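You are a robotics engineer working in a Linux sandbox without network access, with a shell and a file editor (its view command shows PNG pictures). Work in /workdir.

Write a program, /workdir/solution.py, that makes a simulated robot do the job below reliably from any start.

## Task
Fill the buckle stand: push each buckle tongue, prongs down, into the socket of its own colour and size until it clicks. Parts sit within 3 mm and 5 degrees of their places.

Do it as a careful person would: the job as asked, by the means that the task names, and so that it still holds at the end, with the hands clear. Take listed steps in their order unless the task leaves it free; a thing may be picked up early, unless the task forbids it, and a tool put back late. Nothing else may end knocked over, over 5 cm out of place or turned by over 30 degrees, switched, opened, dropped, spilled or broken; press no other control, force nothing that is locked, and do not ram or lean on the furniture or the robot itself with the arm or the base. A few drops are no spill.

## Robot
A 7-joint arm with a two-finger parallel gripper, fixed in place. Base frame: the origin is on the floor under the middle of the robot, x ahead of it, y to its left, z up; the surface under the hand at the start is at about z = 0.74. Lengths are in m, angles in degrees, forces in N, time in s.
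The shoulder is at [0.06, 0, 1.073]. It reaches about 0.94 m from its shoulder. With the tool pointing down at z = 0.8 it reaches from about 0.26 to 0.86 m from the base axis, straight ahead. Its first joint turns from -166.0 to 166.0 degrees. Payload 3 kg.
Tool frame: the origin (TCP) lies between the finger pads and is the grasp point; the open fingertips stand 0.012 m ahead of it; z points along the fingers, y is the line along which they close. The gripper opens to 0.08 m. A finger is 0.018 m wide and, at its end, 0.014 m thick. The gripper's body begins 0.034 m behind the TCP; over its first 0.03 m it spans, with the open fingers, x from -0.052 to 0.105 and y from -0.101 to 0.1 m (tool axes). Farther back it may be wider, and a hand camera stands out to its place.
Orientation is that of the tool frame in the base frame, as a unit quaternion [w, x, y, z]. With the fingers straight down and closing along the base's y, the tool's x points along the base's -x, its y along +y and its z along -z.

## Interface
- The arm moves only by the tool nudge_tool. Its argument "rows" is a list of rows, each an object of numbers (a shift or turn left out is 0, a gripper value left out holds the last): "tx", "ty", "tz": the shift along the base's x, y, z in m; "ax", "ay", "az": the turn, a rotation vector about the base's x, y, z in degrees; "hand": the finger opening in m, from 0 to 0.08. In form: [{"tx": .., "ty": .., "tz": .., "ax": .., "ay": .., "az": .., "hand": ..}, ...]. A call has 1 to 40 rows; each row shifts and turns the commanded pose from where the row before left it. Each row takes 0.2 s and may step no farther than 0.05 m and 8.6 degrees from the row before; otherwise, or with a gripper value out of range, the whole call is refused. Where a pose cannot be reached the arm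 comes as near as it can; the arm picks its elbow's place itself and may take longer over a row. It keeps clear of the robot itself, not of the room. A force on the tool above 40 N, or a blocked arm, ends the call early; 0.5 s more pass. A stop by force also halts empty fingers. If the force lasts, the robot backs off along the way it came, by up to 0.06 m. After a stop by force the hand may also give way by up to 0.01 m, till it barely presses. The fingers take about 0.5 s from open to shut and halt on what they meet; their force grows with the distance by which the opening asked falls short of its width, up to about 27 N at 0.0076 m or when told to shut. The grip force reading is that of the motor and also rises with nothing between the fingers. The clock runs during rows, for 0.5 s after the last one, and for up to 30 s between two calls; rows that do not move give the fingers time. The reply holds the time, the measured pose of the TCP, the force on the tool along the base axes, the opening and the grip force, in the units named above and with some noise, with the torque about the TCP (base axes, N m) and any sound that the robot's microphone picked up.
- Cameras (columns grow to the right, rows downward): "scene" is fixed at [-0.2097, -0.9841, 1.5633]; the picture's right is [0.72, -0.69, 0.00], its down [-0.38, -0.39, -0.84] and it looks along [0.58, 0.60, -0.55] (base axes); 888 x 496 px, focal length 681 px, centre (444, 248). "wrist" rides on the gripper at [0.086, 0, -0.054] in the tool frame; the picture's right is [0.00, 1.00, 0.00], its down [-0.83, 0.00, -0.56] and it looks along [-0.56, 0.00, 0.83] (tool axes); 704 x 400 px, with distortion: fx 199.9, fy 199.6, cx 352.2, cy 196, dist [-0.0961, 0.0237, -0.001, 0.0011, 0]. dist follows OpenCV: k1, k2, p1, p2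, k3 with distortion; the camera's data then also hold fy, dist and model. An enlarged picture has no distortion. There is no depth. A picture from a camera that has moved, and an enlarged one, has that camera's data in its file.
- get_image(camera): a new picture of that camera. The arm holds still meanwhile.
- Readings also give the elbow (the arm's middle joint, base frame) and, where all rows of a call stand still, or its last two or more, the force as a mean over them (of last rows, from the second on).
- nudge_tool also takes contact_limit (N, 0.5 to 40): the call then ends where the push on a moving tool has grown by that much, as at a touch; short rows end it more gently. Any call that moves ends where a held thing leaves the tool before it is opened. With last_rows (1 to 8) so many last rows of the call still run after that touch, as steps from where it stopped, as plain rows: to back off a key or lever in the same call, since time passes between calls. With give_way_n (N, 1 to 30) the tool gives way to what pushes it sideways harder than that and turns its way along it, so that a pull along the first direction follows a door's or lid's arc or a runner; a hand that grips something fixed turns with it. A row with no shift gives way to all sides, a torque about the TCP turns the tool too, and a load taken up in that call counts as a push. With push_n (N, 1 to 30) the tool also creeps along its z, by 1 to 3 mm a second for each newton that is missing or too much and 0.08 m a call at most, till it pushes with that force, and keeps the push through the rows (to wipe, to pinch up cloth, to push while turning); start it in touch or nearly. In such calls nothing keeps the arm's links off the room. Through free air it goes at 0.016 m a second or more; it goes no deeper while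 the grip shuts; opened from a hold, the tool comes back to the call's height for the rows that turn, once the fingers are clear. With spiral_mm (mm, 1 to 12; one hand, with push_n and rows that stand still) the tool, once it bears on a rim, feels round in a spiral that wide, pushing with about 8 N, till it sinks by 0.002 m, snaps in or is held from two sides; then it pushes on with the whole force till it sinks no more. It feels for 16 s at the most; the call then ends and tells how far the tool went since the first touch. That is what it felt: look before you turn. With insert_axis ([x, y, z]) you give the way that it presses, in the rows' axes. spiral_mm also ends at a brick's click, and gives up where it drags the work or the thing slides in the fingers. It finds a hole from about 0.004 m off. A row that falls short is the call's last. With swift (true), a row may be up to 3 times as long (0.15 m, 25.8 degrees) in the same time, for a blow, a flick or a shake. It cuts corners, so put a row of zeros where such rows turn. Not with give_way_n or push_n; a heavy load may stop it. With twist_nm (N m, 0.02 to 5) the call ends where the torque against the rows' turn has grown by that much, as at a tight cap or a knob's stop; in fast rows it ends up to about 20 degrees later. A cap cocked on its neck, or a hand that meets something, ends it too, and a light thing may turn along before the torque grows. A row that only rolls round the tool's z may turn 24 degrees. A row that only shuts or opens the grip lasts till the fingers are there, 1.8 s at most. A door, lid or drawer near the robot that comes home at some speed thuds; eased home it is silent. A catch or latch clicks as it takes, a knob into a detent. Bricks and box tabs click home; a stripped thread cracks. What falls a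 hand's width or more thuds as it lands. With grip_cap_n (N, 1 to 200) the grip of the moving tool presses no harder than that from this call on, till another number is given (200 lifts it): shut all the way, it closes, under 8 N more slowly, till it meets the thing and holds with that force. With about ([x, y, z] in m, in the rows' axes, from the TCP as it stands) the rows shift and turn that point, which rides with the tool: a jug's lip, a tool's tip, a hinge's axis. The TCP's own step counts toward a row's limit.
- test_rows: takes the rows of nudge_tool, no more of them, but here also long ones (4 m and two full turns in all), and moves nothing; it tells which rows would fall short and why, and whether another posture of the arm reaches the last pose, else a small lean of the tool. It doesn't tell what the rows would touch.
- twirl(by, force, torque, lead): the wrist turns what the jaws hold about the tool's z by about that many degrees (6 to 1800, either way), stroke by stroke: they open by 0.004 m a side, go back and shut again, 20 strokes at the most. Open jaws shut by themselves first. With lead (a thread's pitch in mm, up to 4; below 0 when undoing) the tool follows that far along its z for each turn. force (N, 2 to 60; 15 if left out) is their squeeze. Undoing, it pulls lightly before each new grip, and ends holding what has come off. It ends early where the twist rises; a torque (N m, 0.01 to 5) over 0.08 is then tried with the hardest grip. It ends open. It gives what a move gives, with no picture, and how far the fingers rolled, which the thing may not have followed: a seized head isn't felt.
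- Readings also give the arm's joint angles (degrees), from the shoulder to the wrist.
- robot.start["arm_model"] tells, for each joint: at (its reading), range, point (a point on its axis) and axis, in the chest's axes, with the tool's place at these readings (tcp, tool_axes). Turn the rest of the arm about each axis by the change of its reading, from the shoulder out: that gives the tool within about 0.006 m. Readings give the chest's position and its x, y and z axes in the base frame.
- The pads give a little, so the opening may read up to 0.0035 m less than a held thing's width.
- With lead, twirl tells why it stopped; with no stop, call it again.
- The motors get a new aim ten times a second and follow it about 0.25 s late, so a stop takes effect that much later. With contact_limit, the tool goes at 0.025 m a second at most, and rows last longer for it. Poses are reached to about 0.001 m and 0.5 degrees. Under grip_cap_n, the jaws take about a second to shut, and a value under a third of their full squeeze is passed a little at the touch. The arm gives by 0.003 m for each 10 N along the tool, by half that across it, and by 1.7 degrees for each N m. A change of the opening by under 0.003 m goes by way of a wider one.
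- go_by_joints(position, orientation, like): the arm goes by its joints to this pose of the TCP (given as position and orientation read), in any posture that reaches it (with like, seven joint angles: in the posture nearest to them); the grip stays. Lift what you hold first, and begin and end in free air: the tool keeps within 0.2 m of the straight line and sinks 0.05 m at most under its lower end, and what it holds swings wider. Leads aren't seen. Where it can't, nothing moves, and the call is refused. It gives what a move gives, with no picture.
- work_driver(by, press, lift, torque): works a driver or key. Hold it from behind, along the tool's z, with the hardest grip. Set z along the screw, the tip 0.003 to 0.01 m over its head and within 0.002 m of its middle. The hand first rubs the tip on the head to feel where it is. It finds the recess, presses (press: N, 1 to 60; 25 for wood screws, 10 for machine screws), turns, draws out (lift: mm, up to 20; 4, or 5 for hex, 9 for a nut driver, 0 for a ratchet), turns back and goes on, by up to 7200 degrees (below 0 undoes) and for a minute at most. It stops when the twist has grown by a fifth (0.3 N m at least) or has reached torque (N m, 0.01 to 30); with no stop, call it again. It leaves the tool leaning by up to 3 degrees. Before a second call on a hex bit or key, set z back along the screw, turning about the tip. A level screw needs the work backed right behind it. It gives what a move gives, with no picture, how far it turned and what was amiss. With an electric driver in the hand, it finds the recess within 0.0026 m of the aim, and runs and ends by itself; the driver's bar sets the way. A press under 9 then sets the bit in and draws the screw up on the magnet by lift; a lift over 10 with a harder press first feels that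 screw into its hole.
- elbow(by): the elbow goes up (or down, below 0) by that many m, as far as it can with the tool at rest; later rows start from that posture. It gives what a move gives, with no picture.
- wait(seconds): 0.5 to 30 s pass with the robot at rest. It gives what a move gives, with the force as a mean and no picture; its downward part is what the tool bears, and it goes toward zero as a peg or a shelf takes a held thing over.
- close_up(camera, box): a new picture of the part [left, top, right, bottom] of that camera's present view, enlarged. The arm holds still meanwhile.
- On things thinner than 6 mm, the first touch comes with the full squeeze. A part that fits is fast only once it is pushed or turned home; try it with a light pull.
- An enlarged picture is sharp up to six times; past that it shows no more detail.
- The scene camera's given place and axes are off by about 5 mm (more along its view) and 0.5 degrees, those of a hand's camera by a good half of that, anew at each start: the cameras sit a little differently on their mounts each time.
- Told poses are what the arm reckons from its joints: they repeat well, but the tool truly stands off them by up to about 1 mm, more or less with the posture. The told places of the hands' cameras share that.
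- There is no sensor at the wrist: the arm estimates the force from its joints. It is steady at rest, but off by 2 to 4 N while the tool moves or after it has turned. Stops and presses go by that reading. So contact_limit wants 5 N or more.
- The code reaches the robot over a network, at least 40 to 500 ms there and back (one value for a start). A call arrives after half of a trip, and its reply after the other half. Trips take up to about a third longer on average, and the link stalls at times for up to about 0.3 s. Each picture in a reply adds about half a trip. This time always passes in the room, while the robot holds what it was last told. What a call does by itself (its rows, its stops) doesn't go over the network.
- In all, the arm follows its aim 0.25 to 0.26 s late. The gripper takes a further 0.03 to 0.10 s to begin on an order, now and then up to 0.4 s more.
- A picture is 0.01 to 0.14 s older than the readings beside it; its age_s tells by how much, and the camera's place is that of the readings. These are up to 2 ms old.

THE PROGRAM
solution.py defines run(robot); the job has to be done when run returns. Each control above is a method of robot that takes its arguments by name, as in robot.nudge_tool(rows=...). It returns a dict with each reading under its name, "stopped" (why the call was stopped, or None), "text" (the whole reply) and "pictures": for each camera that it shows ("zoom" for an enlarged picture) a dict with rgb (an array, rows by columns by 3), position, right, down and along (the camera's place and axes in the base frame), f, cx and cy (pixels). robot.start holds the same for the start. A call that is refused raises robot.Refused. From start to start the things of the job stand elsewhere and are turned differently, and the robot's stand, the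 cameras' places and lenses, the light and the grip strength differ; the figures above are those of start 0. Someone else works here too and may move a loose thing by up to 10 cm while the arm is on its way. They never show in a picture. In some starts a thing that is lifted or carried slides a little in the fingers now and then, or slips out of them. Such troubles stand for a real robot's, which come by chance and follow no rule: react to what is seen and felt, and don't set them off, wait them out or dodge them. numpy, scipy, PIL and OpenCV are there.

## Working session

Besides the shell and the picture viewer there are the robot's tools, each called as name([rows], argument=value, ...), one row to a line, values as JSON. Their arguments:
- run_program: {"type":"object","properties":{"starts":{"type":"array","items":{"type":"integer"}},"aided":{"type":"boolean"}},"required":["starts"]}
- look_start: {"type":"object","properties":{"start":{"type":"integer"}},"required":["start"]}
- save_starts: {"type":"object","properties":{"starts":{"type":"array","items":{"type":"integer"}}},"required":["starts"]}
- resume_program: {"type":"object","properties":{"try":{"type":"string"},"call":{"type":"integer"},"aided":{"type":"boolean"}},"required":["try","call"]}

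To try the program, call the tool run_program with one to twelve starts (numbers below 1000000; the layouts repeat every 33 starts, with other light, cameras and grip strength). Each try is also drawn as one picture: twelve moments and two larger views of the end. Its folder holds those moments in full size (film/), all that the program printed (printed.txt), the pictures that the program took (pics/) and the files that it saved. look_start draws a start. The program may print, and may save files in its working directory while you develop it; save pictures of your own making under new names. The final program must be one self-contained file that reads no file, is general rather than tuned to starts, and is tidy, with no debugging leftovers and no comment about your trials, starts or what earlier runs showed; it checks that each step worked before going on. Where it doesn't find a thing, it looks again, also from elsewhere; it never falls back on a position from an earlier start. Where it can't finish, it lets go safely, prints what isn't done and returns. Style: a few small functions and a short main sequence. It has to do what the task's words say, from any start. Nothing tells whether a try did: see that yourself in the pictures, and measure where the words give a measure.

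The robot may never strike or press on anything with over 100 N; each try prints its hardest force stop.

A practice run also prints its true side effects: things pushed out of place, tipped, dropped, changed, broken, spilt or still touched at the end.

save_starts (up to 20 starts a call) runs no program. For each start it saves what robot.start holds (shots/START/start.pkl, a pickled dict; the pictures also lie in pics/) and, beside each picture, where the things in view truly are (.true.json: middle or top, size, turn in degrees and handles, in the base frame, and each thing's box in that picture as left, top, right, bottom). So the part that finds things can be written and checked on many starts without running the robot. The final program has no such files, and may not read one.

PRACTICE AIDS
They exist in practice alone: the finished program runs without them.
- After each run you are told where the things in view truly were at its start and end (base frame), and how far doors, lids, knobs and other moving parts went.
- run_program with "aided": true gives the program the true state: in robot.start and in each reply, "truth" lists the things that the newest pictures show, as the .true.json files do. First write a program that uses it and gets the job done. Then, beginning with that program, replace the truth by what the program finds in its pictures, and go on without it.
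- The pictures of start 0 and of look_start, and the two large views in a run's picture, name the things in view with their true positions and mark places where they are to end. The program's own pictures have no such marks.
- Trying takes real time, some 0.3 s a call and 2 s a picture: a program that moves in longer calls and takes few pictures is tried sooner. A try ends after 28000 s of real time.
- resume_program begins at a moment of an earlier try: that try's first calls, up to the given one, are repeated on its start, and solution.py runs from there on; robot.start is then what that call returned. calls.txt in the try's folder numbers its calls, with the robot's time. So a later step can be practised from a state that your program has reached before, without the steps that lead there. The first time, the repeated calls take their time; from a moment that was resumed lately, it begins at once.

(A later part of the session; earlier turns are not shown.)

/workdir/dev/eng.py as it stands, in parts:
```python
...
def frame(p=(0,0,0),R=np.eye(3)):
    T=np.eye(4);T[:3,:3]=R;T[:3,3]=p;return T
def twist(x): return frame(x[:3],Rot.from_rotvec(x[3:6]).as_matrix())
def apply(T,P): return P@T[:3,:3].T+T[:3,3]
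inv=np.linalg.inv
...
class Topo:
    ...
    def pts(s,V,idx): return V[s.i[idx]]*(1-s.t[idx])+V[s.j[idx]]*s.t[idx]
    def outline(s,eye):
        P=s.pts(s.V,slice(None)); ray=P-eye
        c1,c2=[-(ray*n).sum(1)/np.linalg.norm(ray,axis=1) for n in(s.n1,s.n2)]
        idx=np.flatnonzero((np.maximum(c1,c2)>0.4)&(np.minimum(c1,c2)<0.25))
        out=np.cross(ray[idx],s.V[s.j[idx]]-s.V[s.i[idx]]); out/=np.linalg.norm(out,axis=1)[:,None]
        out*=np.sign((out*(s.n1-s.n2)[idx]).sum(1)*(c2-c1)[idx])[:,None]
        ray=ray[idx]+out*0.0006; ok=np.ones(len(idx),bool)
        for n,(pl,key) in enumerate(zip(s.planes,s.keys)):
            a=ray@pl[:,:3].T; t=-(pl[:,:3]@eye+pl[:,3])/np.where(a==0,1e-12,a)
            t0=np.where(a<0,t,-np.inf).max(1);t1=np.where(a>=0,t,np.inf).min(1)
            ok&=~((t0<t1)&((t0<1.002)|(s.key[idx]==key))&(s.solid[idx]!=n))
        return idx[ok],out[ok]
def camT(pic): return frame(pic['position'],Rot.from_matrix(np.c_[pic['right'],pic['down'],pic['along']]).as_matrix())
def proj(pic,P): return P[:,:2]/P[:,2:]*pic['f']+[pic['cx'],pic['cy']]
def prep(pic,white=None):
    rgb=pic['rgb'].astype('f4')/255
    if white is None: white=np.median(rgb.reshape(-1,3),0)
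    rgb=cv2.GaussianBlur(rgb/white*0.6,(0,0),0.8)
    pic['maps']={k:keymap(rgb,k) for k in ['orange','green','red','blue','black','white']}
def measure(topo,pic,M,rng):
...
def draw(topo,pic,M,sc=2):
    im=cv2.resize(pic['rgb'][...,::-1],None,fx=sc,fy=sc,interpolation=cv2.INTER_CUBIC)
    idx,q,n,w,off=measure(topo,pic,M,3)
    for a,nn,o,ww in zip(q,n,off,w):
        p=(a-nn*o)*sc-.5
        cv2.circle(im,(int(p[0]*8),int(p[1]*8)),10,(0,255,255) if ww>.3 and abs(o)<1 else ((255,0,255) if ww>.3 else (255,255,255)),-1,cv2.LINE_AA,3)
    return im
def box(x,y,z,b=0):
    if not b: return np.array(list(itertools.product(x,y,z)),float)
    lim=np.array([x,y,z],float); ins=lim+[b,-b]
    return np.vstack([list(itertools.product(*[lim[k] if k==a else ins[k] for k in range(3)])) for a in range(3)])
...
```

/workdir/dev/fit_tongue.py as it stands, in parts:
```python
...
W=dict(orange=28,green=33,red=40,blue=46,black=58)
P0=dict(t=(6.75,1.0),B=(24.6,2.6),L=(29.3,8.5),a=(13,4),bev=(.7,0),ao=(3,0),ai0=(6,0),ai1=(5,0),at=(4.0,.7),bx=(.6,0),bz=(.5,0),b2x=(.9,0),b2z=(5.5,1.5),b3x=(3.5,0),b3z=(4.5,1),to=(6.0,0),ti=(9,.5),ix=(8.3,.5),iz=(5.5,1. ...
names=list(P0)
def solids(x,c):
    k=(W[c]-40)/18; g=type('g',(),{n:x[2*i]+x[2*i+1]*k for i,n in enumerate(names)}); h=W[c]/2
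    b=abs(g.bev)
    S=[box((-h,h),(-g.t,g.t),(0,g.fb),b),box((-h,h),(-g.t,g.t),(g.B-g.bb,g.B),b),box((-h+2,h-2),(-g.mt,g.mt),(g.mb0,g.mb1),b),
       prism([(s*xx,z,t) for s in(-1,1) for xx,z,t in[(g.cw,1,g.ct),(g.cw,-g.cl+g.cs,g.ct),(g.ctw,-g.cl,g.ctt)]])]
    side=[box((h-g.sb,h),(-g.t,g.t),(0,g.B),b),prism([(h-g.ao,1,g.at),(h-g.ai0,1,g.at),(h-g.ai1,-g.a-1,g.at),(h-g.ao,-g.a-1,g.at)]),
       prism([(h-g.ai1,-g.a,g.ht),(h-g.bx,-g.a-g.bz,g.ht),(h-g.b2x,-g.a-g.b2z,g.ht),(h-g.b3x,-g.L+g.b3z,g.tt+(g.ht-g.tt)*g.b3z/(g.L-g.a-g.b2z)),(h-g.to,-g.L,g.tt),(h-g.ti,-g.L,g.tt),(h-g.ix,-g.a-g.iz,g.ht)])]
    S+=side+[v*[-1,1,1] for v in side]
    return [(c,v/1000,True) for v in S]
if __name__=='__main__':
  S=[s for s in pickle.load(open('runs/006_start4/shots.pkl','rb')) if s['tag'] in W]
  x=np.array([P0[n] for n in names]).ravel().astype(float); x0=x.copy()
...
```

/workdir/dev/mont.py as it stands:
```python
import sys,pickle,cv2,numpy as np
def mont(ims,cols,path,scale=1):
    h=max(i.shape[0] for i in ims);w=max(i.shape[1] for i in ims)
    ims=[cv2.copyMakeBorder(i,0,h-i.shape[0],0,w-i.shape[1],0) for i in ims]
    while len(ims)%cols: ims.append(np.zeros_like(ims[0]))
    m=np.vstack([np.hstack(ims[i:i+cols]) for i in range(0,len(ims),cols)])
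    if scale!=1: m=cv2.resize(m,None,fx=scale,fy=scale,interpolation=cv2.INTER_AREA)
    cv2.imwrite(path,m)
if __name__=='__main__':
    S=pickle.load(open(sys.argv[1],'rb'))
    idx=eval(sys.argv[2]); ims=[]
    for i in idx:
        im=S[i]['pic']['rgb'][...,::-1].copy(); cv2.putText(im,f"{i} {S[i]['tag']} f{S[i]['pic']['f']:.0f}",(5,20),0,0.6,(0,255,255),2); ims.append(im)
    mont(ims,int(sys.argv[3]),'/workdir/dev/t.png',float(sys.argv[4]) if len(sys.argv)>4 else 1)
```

View /workdir/dev/t.png

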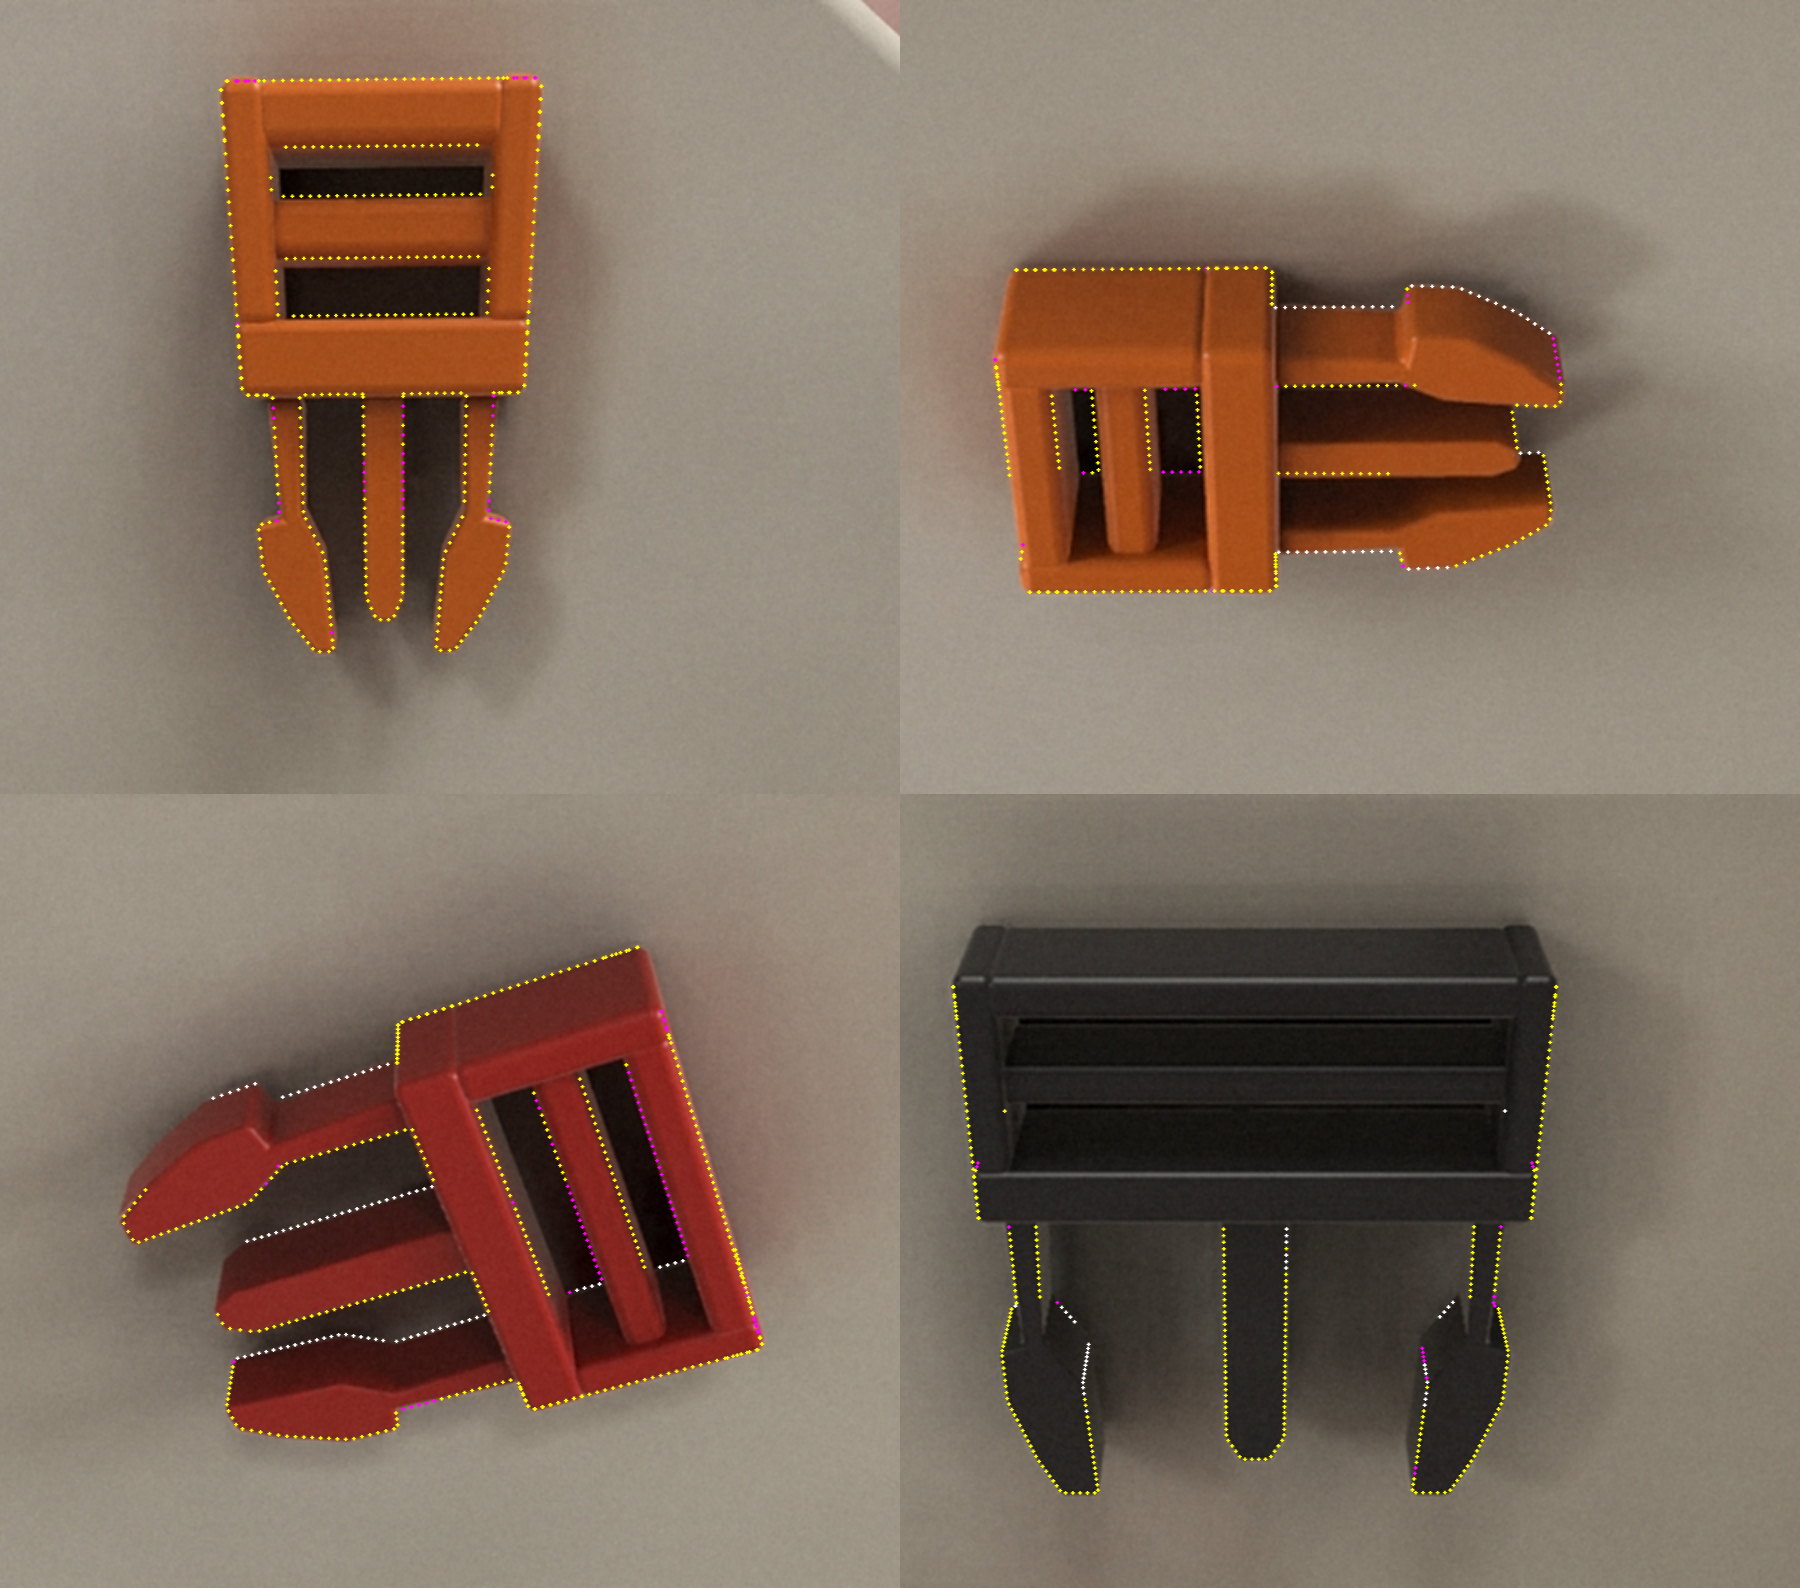

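```bash
cd /workdir; python3 - <<'E'
s=open('dev/eng.py').read()
s=s.replace("""        out*=np.sign((out*(s.n1-s.n2)[idx]).sum(1)*(c2-c1)[idx])[:,None]
""","""        nf=np.where((c1>c2)[idx,None],s.n1[idx],s.n2[idx]); nb=(s.n1+s.n2)[idx]-nf
        out*=np.sign((out*(nb-nf*(nb*nf).sum(1)[:,None])).sum(1))[:,None]
""")
open('dev/eng.py','w').write(s)
s=open('dev/fit_tongue.py').read()
s=s.replace("b=abs(g.bev)","b=0; g.at=g.tt=g.ht; g.ctt=g.ct").replace("t=(6.75,1.0)","t=(6.3,.9)").replace("ht=(4.8,1)","ht=(4.1,.75)")
open('dev/fit_tongue.py','w').write(s)
E
python3 dev/fit_tongue.py | head -12; cp dev/t.png dev/t2.png
cat > dev/fit_stand.py <<'E'
import sys,pickle,json; sys.path.insert(0,'dev')
from eng import *
from mont import mont
np.set_printoptions(precision=2,suppress=True,linewidth=200)
W=dict(orange=28,green=33,red=40,blue=46,black=58)
P0=dict(t=6.75,t1=1.2,H=73.5,H1=8.5,a=13,a1=3.8,x0=-133,x1=-80.5,x2=-22,x3=43,x4=117,bl=165,bw=40,bh=24,pz=30,pt=17.5,pt1=.0,ph=4,z0=38,z1=43.5,z11=0.,wa=4,wa1=.6,hw=0,n=2)
names=list(P0)
def solids(x):
    g=type('g',(),dict(zip(names,x))); S=[('black',box((-g.bl,g.bl),(-g.bw,g.bw),(0,g.bh)),True)]
    for i,c in enumerate(W):
        k=(W[c]-40)/18; h=W[c]/2+g.hw; t=g.t+g.t1*k; H=g.H+g.H1*k; a=g.a+g.a1*k; o=np.array([getattr(g,f'x{i}'),0,0]); wa=h-g.wa-g.wa1*k; pt=g.pt+g.pt1*k
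        S+=[(c,box((-h,h),(-t,t),(H-a,H))+o,True),(c,box((-wa,wa),(-t,t),(g.z0,H-a))+o,False),(c,box((-h,h),(-t,t),(g.z0,g.z1+g.z11*k))+o,True),
            ('white',box((-h+g.ph,h-g.ph),(-pt,pt),(g.bh,g.pz))+o,False)]
    return [(c,v/1000,u) for c,v,u in S]
if __name__=='__main__':
  S=[s for s in pickle.load(open('runs/006_start4/shots.pkl','rb')) if s['tag']=='stand']
  x=np.array([P0[n] for n in names]).astype(float); x0=x.copy()
  Ms=[]
  for s in S:
    prep(s['pic'],np.array([155,145,130])/255)
    Ms.append(inv(camT(s['pic']))@frame([0.565,-0.121,0.738],Rot.from_euler('z',-99,degrees=True).as_matrix()))
  for it,rng in enumerate([16,16,12,12,8,8,8,5,5,5,4,4,4,3,3,3,3,2.5,2.5,2.5,2.5]):
    tp=Topo(solids(x),0.001)
    dV=[(np.vstack([v for _,v,_ in solids(x+0.01*e)])-tp.V)/0.01 for e in np.eye(len(x))]
    n=len(x)+7*len(S); H=np.zeros((n,n)); gv=np.zeros(n); st=[]
    for k,s in enumerate(S):
        pic=s['pic'];M=Ms[k]
        idx,q,nn,w,off=measure(tp,pic,M,rng); P=tp.pts(tp.V,idx)
        f=lambda M,P:(proj(pic,apply(M,P))*nn).sum(1)
        f0=f(M,P); J=np.zeros((len(idx),n))
        if it>1:
          for j,d in enumerate(dV): J[:,j]=(f(M,P+0.01*tp.pts(d,idx))-f0)/0.01
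        for j in range(6): J[:,len(x)+7*k+j]=(f(M@twist(np.eye(6)[j]*1e-6),P)-f0)/1e-6
        J[:,len(x)+7*k+6]=1
        w=w/(1+(off/(rng*0.25))**2); H+=J.T@(J*w[:,None]); gv+=J.T@(w*off); st.append(np.sqrt((w*off**2).sum()/w.sum()))
        up=(camT(pic)@M)[2,:3]
        for j,r in ((3,-up[1]),(4,up[0])):
            H[len(x)+7*k+j,len(x)+7*k+j]+=1e6 if it>8 else 1e8; gv[len(x)+7*k+j]+=(1e6 if it>8 else 1e8)*r
        H[len(x)+7*k+6,len(x)+7*k+6]+=1e4
    pw=np.full(len(x),1.); pw[[names.index(n) for n in('bl','x0','x4')]]=[1,1e3,1e3]; H[:len(x),:len(x)]+=np.diag(pw); gv[:len(x)]+=pw*(x0-x)
    d=np.linalg.solve(H,gv); x+=d[:len(x)]
    for k in range(len(S)): Ms[k]=Ms[k]@twist(d[len(x)+7*k:][:6])
  print(it,np.array(st))
  print({nm:round(float(v),2) for nm,v in zip(names,x)})
  for k,s in enumerate(S):
    T=camT(s['pic'])@Ms[k]; print(s['tag'],(T[:3,3]*1000).round(1),np.degrees(T[2,[0,1]]).round(2),np.degrees(np.arctan2(T[1,0],T[0,0])).round(2))
  mont([draw(tp,S[k]['pic'],Ms[k],1.35) for k in [0,4,7,9,11,15]],2,'dev/t.png')
E
python3 dev/fit_stand.py
```

```text
16 [0.35 0.4  0.41 0.63 0.37 0.37 0.33 0.37 0.48 0.41 0.6  0.28 0.32 0.36 0.41 0.41 0.49 0.42 0.31 0.36 0.38 0.44 0.45]
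17 [0.35 0.4  0.41 0.59 0.37 0.36 0.34 0.36 0.48 0.4  0.59 0.28 0.32 0.36 0.41 0.4  0.49 0.42 0.31 0.36 0.38 0.44 0.45]
t [6.14 0.93]; B [24.19  2.36]; L [29.98  8.39]; a [12.94  3.51]; bev [0.7 0. ]; ao [ 2.72 -0.04]; ai0 [5.6  0.05]; ai1 [ 5.26 -0.09]; at [4.  0.7]; bx [0.46 0.06]; bz [1.29 0.39]; b2x [ 0.58 -0.03]; b2z [6.59 1.83]; b3x [ 3.38 -0.01]; b3z [3.97 1.07]; to [ 5.95 -0.05]; ti [8.95 1.3 ]; ix [8.19 1.11]; iz [4.89 1.18]; ht [3.91 0.9 ]; tt [3.7 0.8]; cw [2.56 0.8 ]; cl [25.84  7.19]; ct [4.21 1.14]; ctw [1.17 0.41]; cs [2.69 0.59]; ctt [3.5 0.8]; fb [ 6.12 -0.24]; sb [ 3.9  -0.12]; bb [ 4.23 -0.1 ]; mb0 [11.35  1.23]; mb1 [15.63  0.97]; mt [5.76 0.06]; 
orange [ 383.2 -438.   743.7] [-0.  0.] -60.47
orange [ 384.5 -437.1  743.3] [-0.  0.] -60.46
orange [ 383.6 -439.   743.3] [-0. -0.] -60.61
orange [ 382.  -437.6  744. ] [ 0. -0.] -60.46
orange [ 384.9 -439.5  743.8] [ 0. -0.] -60.52
red [ 568.2 -415.5  744.8] [-0.  0.] -88.32
red [ 569.4 -415.3  744.4] [-0. -0.] -88.33
red [ 568.5 -416.7  744.5] [-0. -0.] -88.36
red [ 567.6 -415.2  745. ] [-0. -0.] -88.4
20 [0.38 0.39 0.32 0.3  0.18 0.35 0.3  0.28 0.25 0.73 0.35 0.38 0.33 0.31 0.28 0.42]
{'t': 6.6, 't1': 0.91, 'H': 73.44, 'H1': 9.91, 'a': 13.44, 'a1': 3.68, 'x0': -133.01, 'x1': -80.29, 'x2': -21.42, 'x3': 43.75, 'x4': 116.99, 'bl': 164.67, 'bw': 39.25, 'bh': 24.32, 'pz': 30.0, 'pt': 17.5, 'pt1': 0.0, 'ph': 4.0, 'z0': 38.92, 'z1': 42.32, 'z11': 0.61, 'wa': 4.0, 'wa1': 0.6, 'hw': 0.14, 'n': 2.0}
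stand [ 567.7 -121.4  737.3] [-0.01 -0.03] -99.15
stand [ 567.8 -121.   737.3] [ 0. -0.] -99.16
stand [ 567.9 -120.9  737.2] [ 0.03 -0.03] -99.22
stand [ 567.6 -120.5  737.3] [ 0. -0.] -99.2
stand [ 567.2 -121.2  737.4] [-0.03 -0.03] -99.04
stand [ 566.8 -121.1  737.5] [-0.02  0.01] -99.17
stand [ 567.  -120.9  737.3] [0.03 0.03] -99.19
stand [ 566.8 -120.6  737.5] [0.03 0.06] -99.15
stand [ 566.6 -120.3  737.5] [-0.    0.02] -99.12
stand [ 568.  -121.4  737. ] [-0.    0.05] -100.47
stand [ 566.5 -121.1  737.3] [-0.07  0.2 ] -99.11
stand [ 566.6 -121.   737.4] [-0.01  0.26] -99.1
stand [ 566.7 -120.6  737.5] [-0.03  0.29] -99.12
stand [ 566.7 -120.2  737.2] [-0.03  0.29] -99.12
stand [ 566.5 -121.1  737.2] [-0.01  0.19] -99.13
stand [ 566.6 -120.4  737.2] [0.09 0.01] -99.27
```

View /workdir/dev/t.png

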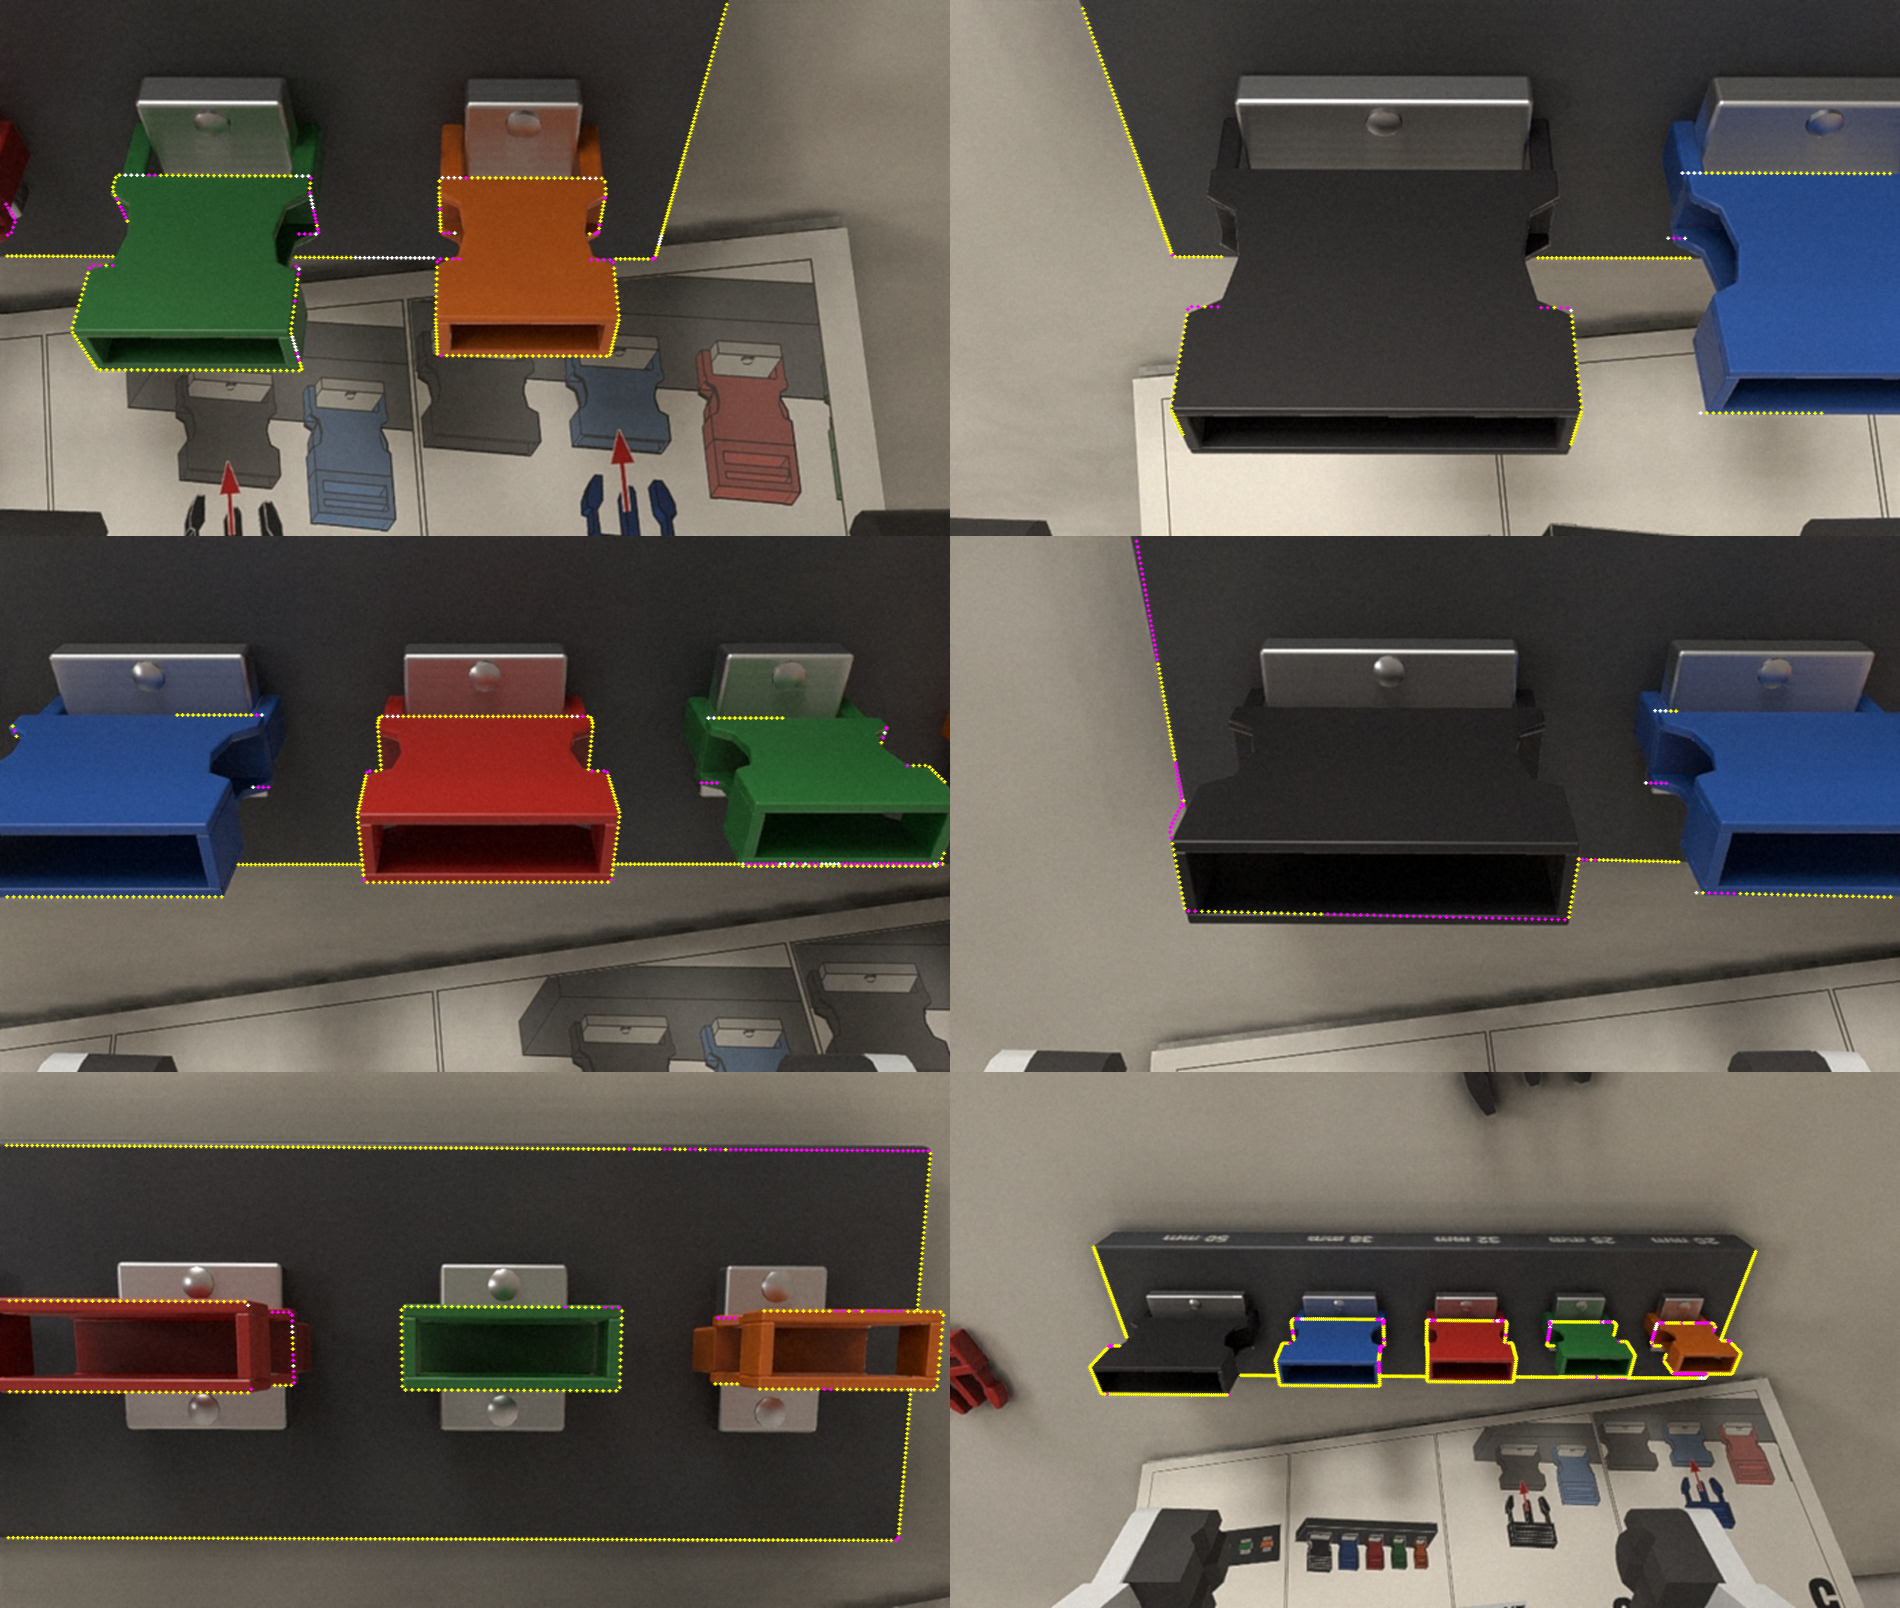

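```bash
cd /workdir; cat > dev/leaf.py <<'E'
import json,numpy as np,pickle,cv2,sys
sys.path.insert(0,'dev')
from mont import mont
c=json.load(open('runs/004_start1/pics/001_zoom.json'))
a=np.radians(-47+90);u=np.array([np.cos(a),np.sin(a),0]);v=np.array([-u[1],u[0],0]);o=np.array([0.757,0.529,0.74])
def back(px,z):
    d=np.array(c['along'])+np.array(c['right'])*(px[0]-c['cx'])/c['f']+np.array(c['down'])*(px[1]-c['cy'])/c['f']
    p=np.array(c['position'])+d*(z-c['position'][2])/d[2]-o
    return np.round([p@u,p@v,p[2]],4)
for n,px,z in [('tl',(354,17),1.005),('tr',(662,246),1.005),('bl',(233,246),.742),('br',(470,490),.742),('foot',(598,408),.742),('tabback',(246,82),.74),('tabback',(755,494),.74)]: print(n,back(px,z))
ims=[]
for i in [2,4,7,14,25,1]:
    s=pickle.load(open(f'shots/{i}/start.pkl','rb'))
    t={x['name'].split()[0]:x for f in('scene','wrist') for x in json.load(open(f'shots/{i}/pics/000_{f}.true.json'))['things']}
    l=t.get('leaflet',dict(centre=[0.757,0.529,0.873],yaw=-47))
    a=np.radians(l['yaw']+90);u=np.array([np.cos(a),np.sin(a),0]);v=np.array([-u[1],u[0],0]);o=np.array(l['centre']);o[2]=.74
    pic=s['pictures']['scene']
    X,Y=np.meshgrid(np.arange(-450,450)*.002,np.arange(-150,300)*.002)
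    P=o-X[...,None]*v-Y[...,None]*u-pic['position']; z=P@pic['along']
    im=cv2.remap(pic['rgb'][...,::-1],(pic['cx']+pic['f']*(P@pic['right'])/z).astype('f4'),(pic['cy']+pic['f']*(P@pic['down'])/z).astype('f4'),1)
    for k in range(0,900,50): cv2.line(im,(k,0),(k,450),(255,255,0) if k!=450 else (0,0,255));cv2.line(im,(0,k),(900,k),(255,255,0) if k!=150 else (0,0,255))
    ims.append(im); print(i,'robot in leaflet frame',(-o@u).round(2),(-o@v).round(2))
mont(ims,2,'dev/t.png')
E
python3 dev/leaf.py
```

```text
tl [0.0503 0.1993 0.265 ]
tr [ 0.0511 -0.2175  0.265 ]
bl [-0.096   0.2037  0.002 ]
br [-0.0955 -0.2169  0.002 ]
foot [ 0.0901 -0.2163  0.002 ]
tabback [0.1102 0.469  0.    ]
tabback [ 0.1423 -0.379   0.    ]
2 robot in leaflet frame -0.75 0.21
4 robot in leaflet frame -0.75 0.15
7 robot in leaflet frame -0.88 -0.07
14 robot in leaflet frame -0.8 0.23
25 robot in leaflet frame -0.78 0.22
1 robot in leaflet frame -0.91 0.13
```

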